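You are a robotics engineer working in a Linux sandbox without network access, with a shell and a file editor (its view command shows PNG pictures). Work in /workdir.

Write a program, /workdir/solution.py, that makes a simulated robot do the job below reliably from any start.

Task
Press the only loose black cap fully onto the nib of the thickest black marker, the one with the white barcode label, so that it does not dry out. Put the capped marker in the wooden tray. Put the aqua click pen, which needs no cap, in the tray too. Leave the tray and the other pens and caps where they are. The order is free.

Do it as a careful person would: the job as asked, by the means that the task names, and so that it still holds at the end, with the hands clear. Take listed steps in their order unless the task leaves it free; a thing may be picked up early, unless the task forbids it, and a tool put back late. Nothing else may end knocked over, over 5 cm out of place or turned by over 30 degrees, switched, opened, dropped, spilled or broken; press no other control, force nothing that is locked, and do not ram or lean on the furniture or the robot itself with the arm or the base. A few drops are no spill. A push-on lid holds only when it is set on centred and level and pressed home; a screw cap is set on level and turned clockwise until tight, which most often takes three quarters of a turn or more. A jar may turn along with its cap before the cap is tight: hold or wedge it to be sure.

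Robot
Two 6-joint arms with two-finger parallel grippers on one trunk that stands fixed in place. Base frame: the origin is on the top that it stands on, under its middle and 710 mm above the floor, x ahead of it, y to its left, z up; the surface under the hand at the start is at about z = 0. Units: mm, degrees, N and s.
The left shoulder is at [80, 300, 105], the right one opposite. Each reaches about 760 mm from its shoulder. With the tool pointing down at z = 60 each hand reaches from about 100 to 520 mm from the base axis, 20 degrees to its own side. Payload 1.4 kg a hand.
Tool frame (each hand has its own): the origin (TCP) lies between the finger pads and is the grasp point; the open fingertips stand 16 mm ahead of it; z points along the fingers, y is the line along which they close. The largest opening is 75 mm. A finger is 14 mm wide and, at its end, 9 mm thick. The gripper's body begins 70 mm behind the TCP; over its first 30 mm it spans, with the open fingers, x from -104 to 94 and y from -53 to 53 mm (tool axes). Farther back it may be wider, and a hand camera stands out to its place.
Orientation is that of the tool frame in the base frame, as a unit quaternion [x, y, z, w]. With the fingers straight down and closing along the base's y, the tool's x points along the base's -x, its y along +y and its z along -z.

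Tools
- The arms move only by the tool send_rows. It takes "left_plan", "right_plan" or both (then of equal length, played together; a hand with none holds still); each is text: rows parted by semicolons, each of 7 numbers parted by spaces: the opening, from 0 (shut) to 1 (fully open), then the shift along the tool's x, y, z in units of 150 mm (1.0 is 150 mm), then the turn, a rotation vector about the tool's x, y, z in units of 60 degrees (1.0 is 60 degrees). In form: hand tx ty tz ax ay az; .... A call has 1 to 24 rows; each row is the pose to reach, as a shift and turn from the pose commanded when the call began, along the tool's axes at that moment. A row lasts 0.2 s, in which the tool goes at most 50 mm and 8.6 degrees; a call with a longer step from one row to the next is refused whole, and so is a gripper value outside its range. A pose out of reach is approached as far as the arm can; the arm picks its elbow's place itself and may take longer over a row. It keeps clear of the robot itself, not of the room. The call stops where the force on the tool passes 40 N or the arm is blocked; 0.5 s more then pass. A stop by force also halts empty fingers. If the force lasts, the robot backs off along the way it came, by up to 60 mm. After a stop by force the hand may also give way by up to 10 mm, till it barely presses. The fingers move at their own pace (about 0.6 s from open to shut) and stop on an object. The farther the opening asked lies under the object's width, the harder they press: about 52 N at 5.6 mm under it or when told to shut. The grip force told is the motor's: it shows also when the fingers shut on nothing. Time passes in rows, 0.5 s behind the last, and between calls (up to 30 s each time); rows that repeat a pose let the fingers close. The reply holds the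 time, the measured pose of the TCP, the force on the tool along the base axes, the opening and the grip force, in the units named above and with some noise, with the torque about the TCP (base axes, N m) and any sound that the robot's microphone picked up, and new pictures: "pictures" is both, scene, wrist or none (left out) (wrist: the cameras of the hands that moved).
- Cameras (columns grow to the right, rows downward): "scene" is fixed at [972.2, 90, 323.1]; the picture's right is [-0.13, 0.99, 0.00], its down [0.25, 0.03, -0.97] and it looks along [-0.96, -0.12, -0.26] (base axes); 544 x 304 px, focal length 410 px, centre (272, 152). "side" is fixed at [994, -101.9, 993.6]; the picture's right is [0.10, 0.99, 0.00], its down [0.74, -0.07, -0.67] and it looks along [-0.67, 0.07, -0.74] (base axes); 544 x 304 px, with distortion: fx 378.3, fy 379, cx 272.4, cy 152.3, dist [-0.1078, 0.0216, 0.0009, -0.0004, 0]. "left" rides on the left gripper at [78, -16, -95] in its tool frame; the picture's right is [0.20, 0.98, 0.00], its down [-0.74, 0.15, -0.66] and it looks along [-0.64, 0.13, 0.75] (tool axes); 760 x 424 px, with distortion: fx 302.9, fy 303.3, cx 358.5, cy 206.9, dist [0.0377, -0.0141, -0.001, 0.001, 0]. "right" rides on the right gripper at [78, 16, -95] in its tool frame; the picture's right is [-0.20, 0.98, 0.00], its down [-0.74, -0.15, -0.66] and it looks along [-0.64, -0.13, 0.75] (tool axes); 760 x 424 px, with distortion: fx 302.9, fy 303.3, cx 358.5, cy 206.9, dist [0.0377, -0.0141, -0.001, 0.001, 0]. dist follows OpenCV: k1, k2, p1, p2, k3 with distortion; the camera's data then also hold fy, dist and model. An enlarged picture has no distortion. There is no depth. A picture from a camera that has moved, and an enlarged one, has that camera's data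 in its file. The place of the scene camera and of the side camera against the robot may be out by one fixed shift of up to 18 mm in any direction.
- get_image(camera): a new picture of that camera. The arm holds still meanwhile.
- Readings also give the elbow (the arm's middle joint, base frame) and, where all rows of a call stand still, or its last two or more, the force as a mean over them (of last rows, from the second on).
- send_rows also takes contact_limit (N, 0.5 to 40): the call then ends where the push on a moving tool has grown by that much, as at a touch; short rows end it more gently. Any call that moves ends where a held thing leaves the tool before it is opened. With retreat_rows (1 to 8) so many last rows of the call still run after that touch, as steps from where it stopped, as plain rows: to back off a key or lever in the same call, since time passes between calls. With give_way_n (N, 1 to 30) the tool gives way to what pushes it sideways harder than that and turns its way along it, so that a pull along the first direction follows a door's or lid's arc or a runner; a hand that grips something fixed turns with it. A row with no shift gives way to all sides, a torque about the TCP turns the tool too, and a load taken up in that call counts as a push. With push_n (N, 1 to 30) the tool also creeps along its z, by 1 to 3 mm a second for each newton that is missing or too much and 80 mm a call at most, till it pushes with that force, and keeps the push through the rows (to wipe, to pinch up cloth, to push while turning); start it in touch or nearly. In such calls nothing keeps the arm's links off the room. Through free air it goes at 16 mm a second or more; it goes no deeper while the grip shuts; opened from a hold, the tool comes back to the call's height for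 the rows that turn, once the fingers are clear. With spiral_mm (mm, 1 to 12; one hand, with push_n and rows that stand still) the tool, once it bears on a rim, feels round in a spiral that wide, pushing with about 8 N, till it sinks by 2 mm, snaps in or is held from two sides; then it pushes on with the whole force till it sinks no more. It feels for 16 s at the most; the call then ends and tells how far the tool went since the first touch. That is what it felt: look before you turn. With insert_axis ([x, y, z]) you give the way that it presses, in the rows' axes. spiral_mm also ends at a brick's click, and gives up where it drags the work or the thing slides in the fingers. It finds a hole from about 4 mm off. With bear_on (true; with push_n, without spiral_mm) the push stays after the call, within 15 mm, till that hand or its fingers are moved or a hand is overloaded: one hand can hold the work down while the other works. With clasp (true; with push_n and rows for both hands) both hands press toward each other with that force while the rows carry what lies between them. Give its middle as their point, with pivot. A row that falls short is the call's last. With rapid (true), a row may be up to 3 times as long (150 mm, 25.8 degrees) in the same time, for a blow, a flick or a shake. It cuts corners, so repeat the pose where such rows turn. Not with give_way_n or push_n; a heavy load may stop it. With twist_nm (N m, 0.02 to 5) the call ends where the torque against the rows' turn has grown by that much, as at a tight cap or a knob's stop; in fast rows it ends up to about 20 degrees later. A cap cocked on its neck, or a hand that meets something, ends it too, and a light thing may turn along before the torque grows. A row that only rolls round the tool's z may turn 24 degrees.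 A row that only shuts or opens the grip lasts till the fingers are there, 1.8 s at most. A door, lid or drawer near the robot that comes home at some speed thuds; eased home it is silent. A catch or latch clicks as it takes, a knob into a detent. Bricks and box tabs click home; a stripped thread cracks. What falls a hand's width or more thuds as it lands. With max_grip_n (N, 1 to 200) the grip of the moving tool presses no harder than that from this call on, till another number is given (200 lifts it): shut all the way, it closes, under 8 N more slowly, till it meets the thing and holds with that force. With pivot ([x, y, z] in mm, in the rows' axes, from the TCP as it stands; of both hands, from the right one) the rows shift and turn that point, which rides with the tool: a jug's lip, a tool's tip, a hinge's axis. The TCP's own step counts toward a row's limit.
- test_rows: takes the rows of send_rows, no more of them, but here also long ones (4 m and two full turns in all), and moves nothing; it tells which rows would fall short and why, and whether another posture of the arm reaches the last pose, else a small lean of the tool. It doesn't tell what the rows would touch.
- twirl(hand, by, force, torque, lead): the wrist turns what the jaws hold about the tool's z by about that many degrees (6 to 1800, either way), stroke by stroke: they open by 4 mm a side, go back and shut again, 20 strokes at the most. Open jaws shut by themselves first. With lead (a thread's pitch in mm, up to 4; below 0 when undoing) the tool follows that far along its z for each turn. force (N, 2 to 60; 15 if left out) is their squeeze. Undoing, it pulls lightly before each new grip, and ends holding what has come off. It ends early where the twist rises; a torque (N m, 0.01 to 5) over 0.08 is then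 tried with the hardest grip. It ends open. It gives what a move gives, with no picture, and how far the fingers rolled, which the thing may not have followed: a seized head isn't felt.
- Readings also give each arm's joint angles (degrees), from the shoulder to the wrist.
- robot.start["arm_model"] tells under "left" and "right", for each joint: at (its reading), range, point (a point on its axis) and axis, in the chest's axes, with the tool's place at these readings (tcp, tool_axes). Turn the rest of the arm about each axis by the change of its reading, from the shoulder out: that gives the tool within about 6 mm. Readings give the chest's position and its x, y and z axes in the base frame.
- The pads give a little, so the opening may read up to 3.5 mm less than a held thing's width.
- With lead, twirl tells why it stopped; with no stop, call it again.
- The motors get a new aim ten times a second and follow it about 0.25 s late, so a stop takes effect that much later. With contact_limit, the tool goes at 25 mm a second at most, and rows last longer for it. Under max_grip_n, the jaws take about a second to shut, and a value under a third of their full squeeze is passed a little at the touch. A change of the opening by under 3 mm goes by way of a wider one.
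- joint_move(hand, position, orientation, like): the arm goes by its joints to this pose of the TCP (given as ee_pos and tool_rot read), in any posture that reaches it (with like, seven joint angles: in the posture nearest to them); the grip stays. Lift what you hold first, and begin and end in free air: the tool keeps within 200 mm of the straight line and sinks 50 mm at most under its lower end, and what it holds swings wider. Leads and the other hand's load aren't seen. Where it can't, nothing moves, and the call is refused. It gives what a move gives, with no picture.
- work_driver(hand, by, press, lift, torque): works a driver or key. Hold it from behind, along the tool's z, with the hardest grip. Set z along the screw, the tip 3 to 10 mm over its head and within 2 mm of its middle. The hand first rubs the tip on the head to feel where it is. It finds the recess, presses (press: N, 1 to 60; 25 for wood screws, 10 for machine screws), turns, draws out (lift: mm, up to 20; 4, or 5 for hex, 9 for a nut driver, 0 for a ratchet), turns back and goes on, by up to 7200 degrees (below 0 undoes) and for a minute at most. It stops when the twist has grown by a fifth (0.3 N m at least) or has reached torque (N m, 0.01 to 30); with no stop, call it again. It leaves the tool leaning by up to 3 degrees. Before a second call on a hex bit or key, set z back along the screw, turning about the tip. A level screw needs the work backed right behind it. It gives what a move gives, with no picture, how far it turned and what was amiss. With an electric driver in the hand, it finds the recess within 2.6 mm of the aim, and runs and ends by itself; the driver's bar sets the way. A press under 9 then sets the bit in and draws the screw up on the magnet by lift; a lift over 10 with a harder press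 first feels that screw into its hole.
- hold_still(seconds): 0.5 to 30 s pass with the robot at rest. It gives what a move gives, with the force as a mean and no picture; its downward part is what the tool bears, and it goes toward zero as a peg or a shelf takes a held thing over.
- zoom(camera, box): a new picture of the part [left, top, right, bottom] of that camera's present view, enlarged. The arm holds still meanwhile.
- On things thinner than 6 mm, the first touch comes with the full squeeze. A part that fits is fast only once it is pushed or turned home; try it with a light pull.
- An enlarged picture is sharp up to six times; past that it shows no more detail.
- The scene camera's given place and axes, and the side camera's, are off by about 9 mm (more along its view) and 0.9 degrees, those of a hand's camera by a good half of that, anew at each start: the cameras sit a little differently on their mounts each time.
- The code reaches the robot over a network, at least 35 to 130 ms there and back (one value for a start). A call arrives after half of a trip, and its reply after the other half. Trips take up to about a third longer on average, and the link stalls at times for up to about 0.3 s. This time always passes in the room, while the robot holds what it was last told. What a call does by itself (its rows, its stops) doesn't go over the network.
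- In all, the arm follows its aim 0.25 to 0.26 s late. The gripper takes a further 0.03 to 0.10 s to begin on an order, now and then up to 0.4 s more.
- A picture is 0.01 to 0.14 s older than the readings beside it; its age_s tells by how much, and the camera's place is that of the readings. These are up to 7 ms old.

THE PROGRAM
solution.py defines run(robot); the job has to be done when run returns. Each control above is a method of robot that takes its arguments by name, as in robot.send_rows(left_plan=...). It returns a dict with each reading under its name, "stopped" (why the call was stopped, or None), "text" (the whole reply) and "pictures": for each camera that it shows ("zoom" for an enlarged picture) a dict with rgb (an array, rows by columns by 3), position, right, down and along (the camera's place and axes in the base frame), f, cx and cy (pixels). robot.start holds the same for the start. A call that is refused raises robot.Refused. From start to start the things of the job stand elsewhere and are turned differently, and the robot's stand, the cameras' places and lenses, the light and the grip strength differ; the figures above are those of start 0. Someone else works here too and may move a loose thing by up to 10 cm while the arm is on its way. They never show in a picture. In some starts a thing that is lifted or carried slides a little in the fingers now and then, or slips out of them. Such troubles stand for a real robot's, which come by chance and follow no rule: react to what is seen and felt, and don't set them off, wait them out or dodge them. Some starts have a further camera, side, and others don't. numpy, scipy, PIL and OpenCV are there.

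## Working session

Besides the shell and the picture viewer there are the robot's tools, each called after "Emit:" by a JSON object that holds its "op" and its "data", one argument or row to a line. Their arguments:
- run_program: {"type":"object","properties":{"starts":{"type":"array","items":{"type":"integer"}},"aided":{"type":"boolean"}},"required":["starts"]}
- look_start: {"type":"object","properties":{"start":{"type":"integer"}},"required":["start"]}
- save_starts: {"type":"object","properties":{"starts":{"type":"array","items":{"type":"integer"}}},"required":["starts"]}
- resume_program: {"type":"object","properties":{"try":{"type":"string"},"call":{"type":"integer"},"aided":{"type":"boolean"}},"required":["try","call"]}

Start 0 reads:
t: 0.0
left_ee_pos: [398.0, 297.2, 135.0]
left_tool_rot: [-0.002, 1.0, -0.003, 0.001]
left_wrist_force: [-0.4, -0.6, -0.3]
left_torque: [-0.03, 0.04, 0.04]
left_finger_gap: 75.2
left_grip_force: 0.1
left_joint angles: [0.3, 25.0, 0.0, 71.7, 83.2, 89.7, 0.5]
left_elbow: [187.9, 298.1, 345.8]
right_ee_pos: [398.5, -297.2, 131.2]
right_tool_rot: [0.002, 1.0, 0.002, 0.003]
right_wrist_force: [-0.9, -0.1, -0.2]
right_torque: [0.03, 0.0, 0.03]
right_finger_gap: 74.8
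right_grip_force: 0.0
right_joint angles: [0.3, 24.7, 0.0, 72.9, 82.0, 89.8, 0.5]
right_elbow: [189.2, -299.4, 345.3]
chest position: [0.0, -0.1, 104.9]
chest axes: [[1.0, 0.0, 0.0], [0.0, 1.0, 0.0], [0.0, 0.0, 1.0]]
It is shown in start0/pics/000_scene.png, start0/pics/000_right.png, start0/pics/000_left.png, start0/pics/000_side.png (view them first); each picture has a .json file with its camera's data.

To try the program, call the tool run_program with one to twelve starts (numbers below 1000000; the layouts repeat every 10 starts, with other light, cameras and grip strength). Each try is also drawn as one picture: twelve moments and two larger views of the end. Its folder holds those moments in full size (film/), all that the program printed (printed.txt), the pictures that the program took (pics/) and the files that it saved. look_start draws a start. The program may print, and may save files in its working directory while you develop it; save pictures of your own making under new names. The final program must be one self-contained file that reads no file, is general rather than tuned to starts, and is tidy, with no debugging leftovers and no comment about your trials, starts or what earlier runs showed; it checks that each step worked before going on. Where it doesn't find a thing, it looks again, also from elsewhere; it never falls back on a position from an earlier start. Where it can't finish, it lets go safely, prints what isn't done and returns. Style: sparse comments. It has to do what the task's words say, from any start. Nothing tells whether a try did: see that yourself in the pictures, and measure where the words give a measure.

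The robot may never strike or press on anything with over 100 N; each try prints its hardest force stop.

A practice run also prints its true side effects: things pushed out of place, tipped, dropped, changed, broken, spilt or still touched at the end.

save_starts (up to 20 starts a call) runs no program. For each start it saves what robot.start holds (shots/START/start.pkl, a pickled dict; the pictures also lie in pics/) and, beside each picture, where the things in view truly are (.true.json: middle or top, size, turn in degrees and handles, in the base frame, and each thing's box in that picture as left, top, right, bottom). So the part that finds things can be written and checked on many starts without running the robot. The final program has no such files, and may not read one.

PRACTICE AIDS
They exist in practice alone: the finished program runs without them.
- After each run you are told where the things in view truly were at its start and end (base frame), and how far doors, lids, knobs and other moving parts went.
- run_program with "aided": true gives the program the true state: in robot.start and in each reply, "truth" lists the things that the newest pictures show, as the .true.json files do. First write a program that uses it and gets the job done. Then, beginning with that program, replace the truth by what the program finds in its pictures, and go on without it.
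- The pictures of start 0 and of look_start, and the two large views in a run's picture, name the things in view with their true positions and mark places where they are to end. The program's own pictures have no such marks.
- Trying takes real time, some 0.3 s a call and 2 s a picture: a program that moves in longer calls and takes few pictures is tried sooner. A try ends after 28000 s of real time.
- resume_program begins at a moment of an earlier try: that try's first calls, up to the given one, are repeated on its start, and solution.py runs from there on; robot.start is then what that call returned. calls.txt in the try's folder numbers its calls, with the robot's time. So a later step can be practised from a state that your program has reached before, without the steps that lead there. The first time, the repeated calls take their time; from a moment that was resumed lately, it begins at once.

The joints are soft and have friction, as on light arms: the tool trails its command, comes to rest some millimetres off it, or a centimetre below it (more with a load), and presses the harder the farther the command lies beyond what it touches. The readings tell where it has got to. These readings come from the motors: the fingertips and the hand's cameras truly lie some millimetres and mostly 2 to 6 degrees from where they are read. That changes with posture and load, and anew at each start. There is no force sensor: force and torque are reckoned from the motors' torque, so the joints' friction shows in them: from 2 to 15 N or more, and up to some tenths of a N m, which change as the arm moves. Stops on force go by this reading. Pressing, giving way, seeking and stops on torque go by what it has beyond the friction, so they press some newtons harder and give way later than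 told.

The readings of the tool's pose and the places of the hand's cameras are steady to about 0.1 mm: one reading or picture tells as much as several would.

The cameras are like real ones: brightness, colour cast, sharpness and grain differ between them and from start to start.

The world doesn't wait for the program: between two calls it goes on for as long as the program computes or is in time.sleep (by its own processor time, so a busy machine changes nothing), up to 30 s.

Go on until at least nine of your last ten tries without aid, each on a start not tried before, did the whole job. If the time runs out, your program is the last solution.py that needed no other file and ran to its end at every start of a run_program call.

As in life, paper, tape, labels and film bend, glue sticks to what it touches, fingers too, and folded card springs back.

```bash
cd /workdir; ls -laR . | head -50; cat start0/pics/*.json; nproc; python3 -V
```

```text
.:
total 16
drwxr-xr-x  4 agent agent 4096 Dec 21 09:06 .
drwxr-xr-x 22 root  root  4096 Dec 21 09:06 ..
drwxr-xr-x  2 agent agent 4096 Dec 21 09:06 pics
drwxr-xr-x  3 agent agent 4096 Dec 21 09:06 start0

./pics:
total 8
drwxr-xr-x 2 agent agent 4096 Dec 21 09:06 .
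drwxr-xr-x 4 agent agent 4096 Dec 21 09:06 ..

./start0:
total 12
drwxr-xr-x 3 agent agent 4096 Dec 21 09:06 .
drwxr-xr-x 4 agent agent 4096 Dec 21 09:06 ..
drwxr-xr-x 2 agent agent 4096 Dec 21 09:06 pics

./start0/pics:
total 1124
drwxr-xr-x 2 agent agent   4096 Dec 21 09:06 .
drwxr-xr-x 3 agent agent   4096 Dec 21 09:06 ..
-rw-r--r-- 1 agent agent    271 Jan  1  1970 000_left.json
-rw-r--r-- 1 agent agent 356311 Jan  1  1970 000_left.png
-rw-r--r-- 1 agent agent    272 Jan  1  1970 000_right.json
-rw-r--r-- 1 agent agent 329981 Jan  1  1970 000_right.png
-rw-r--r-- 1 agent agent    190 Jan  1  1970 000_scene.json
-rw-r--r-- 1 agent agent 223742 Jan  1  1970 000_scene.png
-rw-r--r-- 1 agent agent    272 Jan  1  1970 000_side.json
-rw-r--r-- 1 agent agent 211707 Jan  1  1970 000_side.png
{"position": [321.6, 281.0, 230.3], "right": [-0.2059, 0.9786, -0.0063], "down": [0.737, 0.1593, 0.6568], "along": [0.6437, 0.1306, -0.754], "f": 302.9, "cx": 358.5, "cy": 206.9, "fy": 303.3, "dist": [0.0377, -0.0141, -0.001, 0.001, 0], "model": "radial", "age_s": 0.034}{"position": [318.6, -281.2, 225.7], "right": [0.2066, 0.9784, 0.0042], "down": [0.734, -0.1578, 0.6606], "along": [0.647, -0.1334, -0.7508], "f": 302.9, "cx": 358.5, "cy": 206.9, "fy": 303.3, "dist": [0.0377, -0.0141, -0.001, 0.001, 0], "model": "radial", "age_s": 0.028}{"position": [972.2, 90.0, 323.1], "right": [-0.1262, 0.992, 0.0], "down": [0.254, 0.0323, -0.9667], "along": [-0.9589, -0.122, -0.256], "f": 409.8, "cx": 272.0, "cy": 152.0, "age_s": 0.059}{"position": [994.0, -101.9, 993.6], "right": [0.1003, 0.995, 0.0], "down": [0.7392, -0.0745, -0.6694], "along": [-0.666, 0.0671, -0.7429], "f": 378.3, "cx": 272.4, "cy": 152.3, "fy": 379.0, "dist": [-0.1078, 0.0216, 0.0009, -0.0004, 0], "model": "radial", "age_s": 0.074}2
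Python 3.13.15
```

View /workdir/start0/pics/000_scene.png

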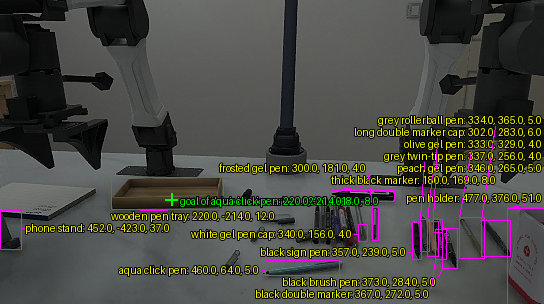

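View /workdir/start0/pics/000_right.png

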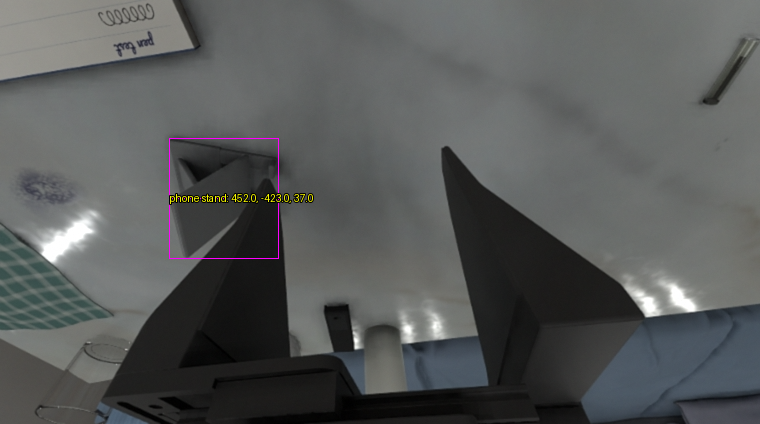

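View /workdir/start0/pics/000_left.png

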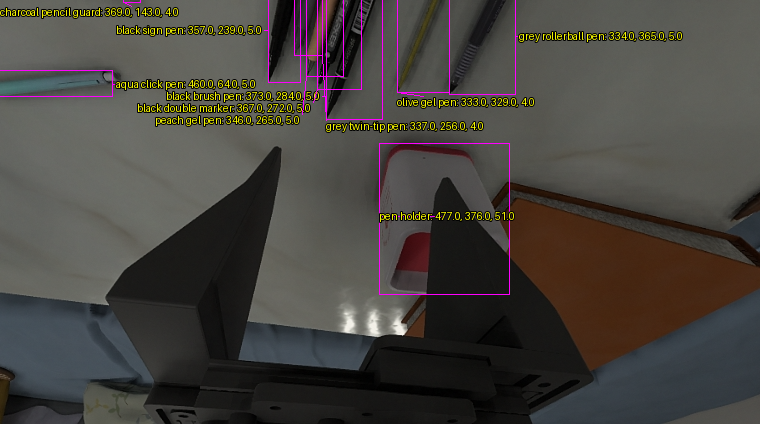

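View /workdir/start0/pics/000_side.png

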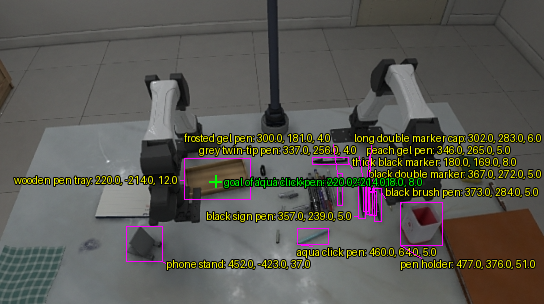

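Emit:
{"op": "save_starts", "data": {
  "starts": [0,1,2,3,4,5,6,7,8,9,10,11,12,13,14,15,16,17,18,19]
}}

```text
shots/0: start.pkl, pics/000_scene.true.json, pics/000_right.true.json, pics/000_left.true.json, pics/000_side.true.json
shots/1: start.pkl, pics/000_scene.true.json, pics/000_right.true.json, pics/000_left.true.json, pics/000_side.true.json
shots/2: start.pkl, pics/000_scene.true.json, pics/000_right.true.json, pics/000_left.true.json, pics/000_side.true.json
shots/3: start.pkl, pics/000_scene.true.json, pics/000_right.true.json, pics/000_left.true.json, pics/000_side.true.json
shots/4: start.pkl, pics/000_scene.true.json, pics/000_right.true.json, pics/000_left.true.json, pics/000_side.true.json
shots/5: start.pkl, pics/000_scene.true.json, pics/000_right.true.json, pics/000_left.true.json, pics/000_side.true.json
shots/6: start.pkl, pics/000_scene.true.json, pics/000_right.true.json, pics/000_left.true.json, pics/000_side.true.json
shots/7: start.pkl, pics/000_scene.true.json, pics/000_right.true.json, pics/000_left.true.json, pics/000_side.true.json
shots/8: start.pkl, pics/000_scene.true.json, pics/000_right.true.json, pics/000_left.true.json, pics/000_side.true.json
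shots/9: start.pkl, pics/000_scene.true.json, pics/000_right.true.json, pics/000_left.true.json, pics/000_side.true.json
shots/10: start.pkl, pics/000_scene.true.json, pics/000_right.true.json, pics/000_left.true.json, pics/000_side.true.json
shots/11: start.pkl, pics/000_scene.true.json, pics/000_right.true.json, pics/000_left.true.json, pics/000_side.true.json
shots/12: start.pkl, pics/000_scene.true.json, pics/000_right.true.json, pics/000_left.true.json, pics/000_side.true.json
shots/13: start.pkl, pics/000_scene.true.json, pics/000_right.true.json, pics/000_left.true.json, pics/000_side.true.json
shots/14: start.pkl, pics/000_scene.true.json, pics/000_right.true.json, pics/000_left.true.json, pics/000_side.true.json
shots/15: start.pkl, pics/000_scene.true.json, pics/000_right.true.json, pics/000_left.true.json, pics/000_side.true.json
shots/16: start.pkl, pics/000_scene.true.json, pics/000_right.true.json, pics/000_left.true.json, pics/000_side.true.json
shots/17: start.pkl, pics/000_scene.true.json, pics/000_right.true.json, pics/000_left.true.json, pics/000_side.true.json
shots/18: start.pkl, pics/000_scene.true.json, pics/000_right.true.json, pics/000_left.true.json, pics/000_side.true.json
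shots/19: start.pkl, pics/000_scene.true.json, pics/000_right.true.json, pics/000_left.true.json, pics/000_side.true.json
```

```bash
cd /workdir; ls -R shots/0; cat shots/0/pics/000_scene.true.json; echo; python3 -c "
import pickle
s=pickle.load(open('shots/0/start.pkl','rb'))
for k,v in s.items():
    if k=='pictures':
        for c,p in v.items(): print(c,{a:(b if a!='rgb' else b.shape) for a,b in p.items()})
    else: print(k,':',v)
"; pip list 2>/dev/null
```

```text
shots/0:
pics
start.pkl

shots/0/pics:
000_left.json
000_left.png
000_left.true.json
000_right.json
000_right.png
000_right.true.json
000_scene.json
000_scene.png
000_scene.true.json
000_side.json
000_side.png
000_side.true.json
{"time_s": 0.0, "things": [{"name": "thick black marker", "centre": [180.0, 169.0, 8.0], "size": [16.0, 16.0, 122.0], "yaw": -180.0, "tilt": 90, "foot_top_z": [0.0, 16.0], "box": [331, 190, 394, 201]}, {"name": "wooden pen tray", "centre": [220.0, -214.0, 12.0], "size": [200.0, 110.0, 24.0], "yaw": 99.0, "tilt": 0, "foot_top_z": [0.0, 24.0], "box": [111, 177, 223, 209]}, {"name": "aqua click pen", "centre": [460.0, 64.0, 5.0], "size": [9.0, 11.0, 105.0], "yaw": -160.0, "tilt": 90, "foot_top_z": [0.0, 11.0], "box": [265, 260, 339, 275]}, {"name": "black brush pen", "centre": [373.0, 284.0, 5.0], "size": [9.0, 9.0, 124.0], "yaw": -98.0, "tilt": 90, "foot_top_z": [0.0, 9.0], "box": [442, 228, 457, 268]}, {"name": "black double marker", "centre": [367.0, 272.0, 5.0], "size": [10.0, 10.0, 90.0], "yaw": -99.0, "tilt": 90, "foot_top_z": [0.0, 10.0], "box": [435, 229, 446, 259]}, {"name": "pen holder", "centre": [477.0, 376.0, 51.0], "size": [76.0, 76.0, 102.0], "yaw": -83.0, "tilt": 0, "foot_top_z": [0.0, 102.0], "box": [507, 208, 544, 304]}, {"name": "peach gel pen", "centre": [346.0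, 265.0, 5.0], "size": [9.0, 9.0, 118.0], "yaw": -99.0, "tilt": 90, "foot_top_z": [0.0, 9.0], "box": [427, 221, 438, 256]}, {"name": "black sign pen", "centre": [357.0, 239.0, 5.0], "size": [10.0, 10.0, 120.0], "yaw": -99.0, "tilt": 90, "foot_top_z": [0.0, 10.0], "box": [412, 222, 421, 259]}, {"name": "grey twin-tip pen", "centre": [337.0, 256.0, 4.0], "size": [9.0, 9.0, 112.0], "yaw": -100.0, "tilt": 90, "foot_top_z": [0.0, 9.0], "box": [420, 219, 429, 251]}, {"name": "olive gel pen", "centre": [333.0, 329.0, 4.0], "size": [8.0, 8.0, 134.0], "yaw": -94.0, "tilt": 90, "foot_top_z": [0.0, 8.0], "box": [459, 217, 484, 258]}, {"name": "long double marker cap", "centre": [302.0, 283.0, 6.0], "size": [11.0, 12.0, 42.0], "yaw": 81.0, "tilt": 90, "foot_top_z": [0.0, 12.0], "box": [433, 219, 442, 232]}, {"name": "grey rollerball pen", "centre": [334.0, 365.0, 5.0], "size": [10.0, 10.0, 116.0], "yaw": -92.0, "tilt": 90, "foot_top_z": [0.0, 10.0], "box": [481, 220, 510, 256]}, {"name": "phone stand", "centre": [452.0, -423.0, 37.0], "size": [85.0, 60.0, 74.0], "yaw": -114.0, "tilt": 0, "foot_top_z": [0.0, 74.0], "box": [0, 210, 21, 249]}, {"name": "white gel pen cap", "centre": [340.0, 156.0, 4.0], "size": [11.0, 9.0, 44.0], "yaw": -90.0, "tilt": 90, "foot_top_z": [0.0, 9.0], "box": [358, 224, 367, 241]}, {"name": "charcoal pencil guard", "centre": [369.0, 143.0, 4.0], "size": [8.0, 8.0, 36.0], "yaw": -88.0, "tilt": 90, "foot_top_z": [0.0, 8.0]}, {"name": "frosted gel pen", "centre": [300.0, 181.0, 4.0], "size": [8.0, 8.0, 127.0], "yaw": -97.0, "tilt": 90, "foot_top_z": [0.0, 9.0], "box": [372, 207, 378, 240]}]}
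stopped : None
text : t: 0.0
left_ee_pos: [398.0, 297.2, 135.0]
left_tool_rot: [-0.002, 1.0, -0.003, 0.001]
left_wrist_force: [-0.4, -0.6, -0.3]
left_torque: [-0.03, 0.04, 0.04]
left_finger_gap: 75.2
left_grip_force: 0.1
left_joint angles: [0.3, 25.0, 0.0, 71.7, 83.2, 89.7, 0.5]
left_elbow: [187.9, 298.1, 345.8]
right_ee_pos: [398.5, -297.2, 131.2]
right_tool_rot: [0.002, 1.0, 0.002, 0.003]
right_wrist_force: [-0.9, -0.1, -0.2]
right_torque: [0.03, 0.0, 0.03]
right_finger_gap: 74.8
right_grip_force: 0.0
right_joint angles: [0.3, 24.7, 0.0, 72.9, 82.0, 89.8, 0.5]
right_elbow: [189.2, -299.4, 345.3]
chest position: [0.0, -0.1, 104.9]
chest axes: [[1.0, 0.0, 0.0], [0.0, 1.0, 0.0], [0.0, 0.0, 1.0]]
t : 0.0
left_ee_pos : [398.0, 297.2, 135.0]
left_tool_rot : [-0.002, 1.0, -0.003, 0.001]
left_wrist_force : [-0.4, -0.6, -0.3]
left_torque : [-0.03, 0.04, 0.04]
left_finger_gap : 75.2
left_grip_force : 0.1
left_joint angles : [0.3, 25.0, 0.0, 71.7, 83.2, 89.7, 0.5]
left_elbow : [187.9, 298.1, 345.8]
right_ee_pos : [398.5, -297.2, 131.2]
right_tool_rot : [0.002, 1.0, 0.002, 0.003]
right_wrist_force : [-0.9, -0.1, -0.2]
right_torque : [0.03, 0.0, 0.03]
right_finger_gap : 74.8
right_grip_force : 0.0
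right_joint angles : [0.3, 24.7, 0.0, 72.9, 82.0, 89.8, 0.5]
right_elbow : [189.2, -299.4, 345.3]
chest position : [0.0, -0.1, 104.9]
chest axes : [[1.0, 0.0, 0.0], [0.0, 1.0, 0.0], [0.0, 0.0, 1.0]]
scene {'position': array([972.2,  90. , 323.1]), 'right': array([-0.1262,  0.992 ,  0.    ]), 'down': array([ 0.254 ,  0.0323, -0.9667]), 'along': array([-0.9589, -0.122 , -0.256 ]), 'f': 409.8, 'cx': 272.0, 'cy': 152.0, 'age_s': 0.059, 'rgb': (304, 544, 3)}
right {'position': array([ 318.6, -281.2,  225.7]), 'right': array([0.2066, 0.9784, 0.0042]), 'down': array([ 0.734 , -0.1578,  0.6606]), 'along': array([ 0.647 , -0.1334, -0.7508]), 'f': 302.9, 'cx': 358.5, 'cy': 206.9, 'fy': 303.3, 'dist': array([ 0.0377, -0.0141, -0.001 ,  0.001 ,  0.    ]), 'model': 'radial', 'age_s': 0.028, 'rgb': (424, 760, 3)}
left {'position': array([321.6, 281. , 230.3]), 'right': array([-0.2059,  0.9786, -0.0063]), 'down': array([0.737 , 0.1593, 0.6568]), 'along': array([ 0.6437,  0.1306, -0.754 ]), 'f': 302.9, 'cx': 358.5, 'cy': 206.9, 'fy': 303.3, 'dist': array([ 0.0377, -0.0141, -0.001 ,  0.001 ,  0.    ]), 'model': 'radial', 'age_s': 0.034, 'rgb': (424, 760, 3)}
side {'position': array([ 994. , -101.9,  993.6]), 'right': array([0.1003, 0.995 , 0.    ]), 'down': array([ 0.7392, -0.0745, -0.6694]), 'along': array([-0.666 ,  0.0671, -0.7429]), 'f': 378.3, 'cx': 272.4, 'cy': 152.3, 'fy': 379.0, 'dist': array([-0.1078,  0.0216,  0.0009, -0.0004,  0.    ]), 'model': 'radial', 'age_s': 0.074, 'rgb': (304, 544, 3)}
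arm_model : {'left': {'at': [0.27, 24.98, 0.0, 71.71, 83.21, 89.72, 0.49], 'range': [[-148.0, 173.0], [-88.0, 118.0], [0.0, 0.0], [2.0, 175.0], [-88.0, 88.0], [2.0, 178.0], [-118.0, 118.0]], 'point': [[60.0, 300.0, -40.9], [80.0, 299.9, 0.0], [80.0, 299.9, 0.0], [191.5, 299.4, 239.3], [441.8, 298.2, 270.4], [481.5, 298.0, 196.4], [442.0, 298.1, 161.1]], 'axis': [[0.0, 0.0, -1.0], [0.0046, 1.0, 0.0], [0.0, 0.0, 0.0], [0.0046, 1.0, 0.0], [0.0046, 1.0, 0.0], [1.0, -0.0046, 0.0017], [-0.0017, 0.0049, 1.0]], 'slides': [False, False, False, False, False, False, False], 'tcp': [398.2, 297.2, 30.0], 'tool_axes': [[-1.0, -0.0039, -0.0017], [-0.0039, 1.0, -0.0049], [0.0017, -0.0049, -1.0]]}, 'right': {'at': [0.3, 24.71, 0.0, 72.92, 82.03, 89.76, 0.47], 'range': [[-148.0, 173.0], [-88.0, 118.0], [0.0, 0.0], [2.0, 175.0], [-88.0, 88.0], [2.0, 178.0], [-118.0, 118.0]], 'point': [[60.0, -300.0, -40.9], [80.0, -299.9, 0.0], [80.0, -299.9, 0.0], [190.4, -299.3, 239.9], [441.2, -298.0, 266.8], [481.1, -297.8, 193.0], [441.8, -297.8, 157.5]], 'axis': [[0.0, 0.0, 1.0], [-0.0053, 1.0, 0.0], [0.0, 0.0, 0.0], [-0.0053, 1.0, 0.0], [-0.0053, 1.0, 0.0], [-1.0, -0.0053, -0.0058], [0.0058, 0.0042, -1.0]], 'slides': [False, False, False, False, False, False, False], 'tcp': [398.6, -297.2, 26.2], 'tool_axes': [[-1.0, 0.003, -0.0058], [0.003, 1.0, 0.0042], [0.0058, 0.0042, -1.0]]}}
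```

```bash
cd /workdir; python3 -c "
import json,glob,pickle
for s in range(20):
    seen={}
    for f in glob.glob(f'shots/{s}/pics/*.true.json'):
        for t in json.load(open(f))['things']:
            seen[t['name']]=t
    st=pickle.load(open(f'shots/{s}/start.pkl','rb'))
    print('---',s,list(st['pictures']),st['left_ee_pos'],st['right_ee_pos'],st['chest position'], st['pictures']['scene']['position'])
    for n,t in seen.items():
        if s<10 or any(k in n for k in ['thick','aqua','tray','black cap']): print('   ',n,t['centre'],t['size'],t['yaw'],t['tilt'], {k:v for k,v in t.items() if k not in ('name','centre','size','yaw','tilt','box','foot_top_z')})
"; pip list 2>/dev/null; python3 -c "import cv2,scipy,numpy;print(cv2.__version__,scipy.__version__,numpy.__version__)"
```

```text
--- 0 ['scene', 'right', 'left', 'side'] [398.0, 297.2, 135.0] [398.5, -297.2, 131.2] [0.0, -0.1, 104.9] [972.2  90.  323.1]
    thick black marker [180.0, 169.0, 8.0] [16.0, 16.0, 122.0] -180.0 90 {}
    wooden pen tray [220.0, -214.0, 12.0] [200.0, 110.0, 24.0] 99.0 0 {}
    aqua click pen [460.0, 64.0, 5.0] [9.0, 11.0, 105.0] -160.0 90 {}
    black brush pen [373.0, 284.0, 5.0] [9.0, 9.0, 124.0] -98.0 90 {}
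    black double marker [367.0, 272.0, 5.0] [10.0, 10.0, 90.0] -99.0 90 {}
    pen holder [477.0, 376.0, 51.0] [76.0, 76.0, 102.0] -83.0 0 {}
    peach gel pen [346.0, 265.0, 5.0] [9.0, 9.0, 118.0] -99.0 90 {}
    black sign pen [357.0, 239.0, 5.0] [10.0, 10.0, 120.0] -99.0 90 {}
    grey twin-tip pen [337.0, 256.0, 4.0] [9.0, 9.0, 112.0] -100.0 90 {}
    olive gel pen [333.0, 329.0, 4.0] [8.0, 8.0, 134.0] -94.0 90 {}
    long double marker cap [302.0, 283.0, 6.0] [11.0, 12.0, 42.0] 81.0 90 {}
    grey rollerball pen [334.0, 365.0, 5.0] [10.0, 10.0, 116.0] -92.0 90 {}
    phone stand [452.0, -423.0, 37.0] [85.0, 60.0, 74.0] -114.0 0 {}
    white gel pen cap [340.0, 156.0, 4.0] [11.0, 9.0, 44.0] -90.0 90 {}
    charcoal pencil guard [369.0, 143.0, 4.0] [8.0, 8.0, 36.0] -88.0 90 {}
    frosted gel pen [300.0, 181.0, 4.0] [8.0, 8.0, 127.0] -97.0 90 {}
--- 1 ['scene', 'right', 'left', 'side'] [397.4, 297.5, 132.8] [398.9, -297.2, 131.0] [-0.0, 0.0, 104.8] [972.8 110.1 321. ]
    thick black marker [180.0, 219.0, 8.0] [16.0, 16.0, 122.0] -180.0 90 {}
    wooden pen tray [239.0, -195.0, 12.0] [200.0, 110.0, 24.0] 136.0 0 {}
    aqua click pen [460.0, 114.0, 5.0] [9.0, 11.0, 105.0] -160.0 90 {}
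    black double marker [367.0, 322.0, 5.0] [10.0, 10.0, 90.0] -99.0 90 {}
    black brush pen [373.0, 334.0, 5.0] [9.0, 9.0, 124.0] -98.0 90 {}
    black sign pen [357.0, 289.0, 5.0] [10.0, 10.0, 120.0] -99.0 90 {}
    peach gel pen [346.0, 315.0, 5.0] [9.0, 9.0, 118.0] -99.0 90 {}
    grey twin-tip pen [337.0, 306.0, 4.0] [9.0, 9.0, 112.0] -100.0 90 {}
    phone stand [452.0, -373.0, 37.0] [85.0, 60.0, 74.0] -114.0 0 {}
    long double marker cap [302.0, 333.0, 6.0] [11.0, 12.0, 42.0] 81.0 90 {}
    white gel pen cap [340.0, 206.0, 4.0] [11.0, 9.0, 44.0] -90.0 90 {}
    charcoal pencil guard [369.0, 193.0, 4.0] [8.0, 8.0, 36.0] -88.0 90 {}
    olive gel pen [333.0, 379.0, 4.0] [8.0, 8.0, 134.0] -94.0 90 {}
    long grey twin marker cap [363.0, 177.0, 12.0] [10.0, 11.0, 40.0] -88.0 90 {}
    long red twin marker cap [362.0, 184.0, 5.0] [11.0, 9.0, 40.0] -88.0 90 {}
    pen holder [477.0, 426.0, 51.0] [76.0, 76.0, 102.0] -83.0 0 {}
--- 2 ['scene', 'right', 'left', 'side'] [397.0, 297.2, 133.2] [396.9, -297.3, 131.5] [0.1, 0.0, 105.0] [995.6  42.1 333.7]
    thick black marker [180.0, 169.0, 8.0] [16.0, 16.0, 122.0] -180.0 90 {}
    wooden pen tray [260.0, -250.0, 12.0] [200.0, 110.0, 24.0] -73.0 0 {}
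    aqua click pen [460.0, 64.0, 5.0] [9.0, 11.0, 105.0] -160.0 90 {}
    black brush pen [373.0, 284.0, 5.0] [9.0, 9.0, 124.0] -98.0 90 {}
    black double marker [367.0, 272.0, 5.0] [10.0, 10.0, 90.0] -99.0 90 {}
    pen holder [477.0, 376.0, 51.0] [76.0, 76.0, 102.0] -83.0 0 {}
    peach gel pen [346.0, 265.0, 5.0] [9.0, 9.0, 118.0] -99.0 90 {}
    black sign pen [357.0, 239.0, 5.0] [10.0, 10.0, 120.0] -99.0 90 {}
    grey twin-tip pen [337.0, 256.0, 4.0] [9.0, 9.0, 112.0] -100.0 90 {}
    olive gel pen [333.0, 329.0, 4.0] [8.0, 8.0, 134.0] -94.0 90 {}
    long double marker cap [302.0, 283.0, 6.0] [11.0, 12.0, 42.0] 81.0 90 {}
    grey rollerball pen [334.0, 365.0, 5.0] [10.0, 10.0, 116.0] -92.0 90 {}
    phone stand [452.0, -423.0, 37.0] [85.0, 60.0, 74.0] -114.0 0 {}
    white gel pen cap [340.0, 156.0, 4.0] [11.0, 9.0, 44.0] -90.0 90 {}
    frosted gel pen [300.0, 181.0, 4.0] [8.0, 8.0, 127.0] -97.0 90 {}
    charcoal pencil guard [369.0, 143.0, 4.0] [8.0, 8.0, 36.0] -88.0 90 {}
--- 3 ['scene', 'right', 'left', 'side'] [398.9, 297.3, 130.8] [399.9, -297.6, 130.8] [-0.1, -0.0, 105.0] [ 965.1 -327.2  340.6]
    thick black marker [130.0, 169.0, 8.0] [16.0, 16.0, 122.0] -180.0 90 {}
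    wooden pen tray [387.0, -165.0, 12.0] [200.0, 110.0, 24.0] -32.0 0 {}
    aqua click pen [410.0, 64.0, 5.0] [9.0, 11.0, 105.0] -160.0 90 {}
    pen holder [427.0, 376.0, 51.0] [76.0, 76.0, 102.0] -83.0 0 {}
    black brush pen [323.0, 284.0, 5.0] [9.0, 9.0, 124.0] -98.0 90 {}
    black double marker [317.0, 272.0, 5.0] [10.0, 10.0, 90.0] -99.0 90 {}
    phone stand [402.0, -423.0, 37.0] [85.0, 60.0, 74.0] -114.0 0 {}
    peach gel pen [296.0, 265.0, 5.0] [9.0, 9.0, 118.0] -99.0 90 {}
    black sign pen [307.0, 239.0, 5.0] [10.0, 10.0, 120.0] -99.0 90 {}
    grey twin-tip pen [287.0, 256.0, 4.0] [9.0, 9.0, 112.0] -100.0 90 {}
    olive gel pen [283.0, 329.0, 4.0] [8.0, 8.0, 134.0] -94.0 90 {}
    grey rollerball pen [284.0, 365.0, 5.0] [10.0, 10.0, 116.0] -92.0 90 {}
    long double marker cap [252.0, 283.0, 6.0] [11.0, 12.0, 42.0] 81.0 90 {}
4.12.0 1.16.1 2.3.5Traceback (most recent call last):
  File "<string>", line 11, in <module>
    if s<10 or any(k in n for k in ['thick','aqua','tray','black cap']): print('   ',n,t['centre'],t['size'],t['yaw'],t['tilt'], {k:v for k,v in t.items() if k not in ('name','centre','size','yaw','tilt','box','foot_top_z')})
                                                                                                   ~^^^^^^^^
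KeyError: 'size'
```

```bash
cd /workdir; mkdir -p v; python3 -c "
import cv2,numpy as np
for cam in ['scene','side']:
  ims=[cv2.resize(cv2.imread(f'shots/{s}/pics/000_{cam}.png'),None,fx=1.5,fy=1.5,interpolation=cv2.INTER_CUBIC) for s in range(6)]
  cv2.imwrite(f'v/{cam}.png',np.vstack([np.hstack(ims[i:i+2]) for i in (0,2,4)]))
"
```

```text
(no output)
```

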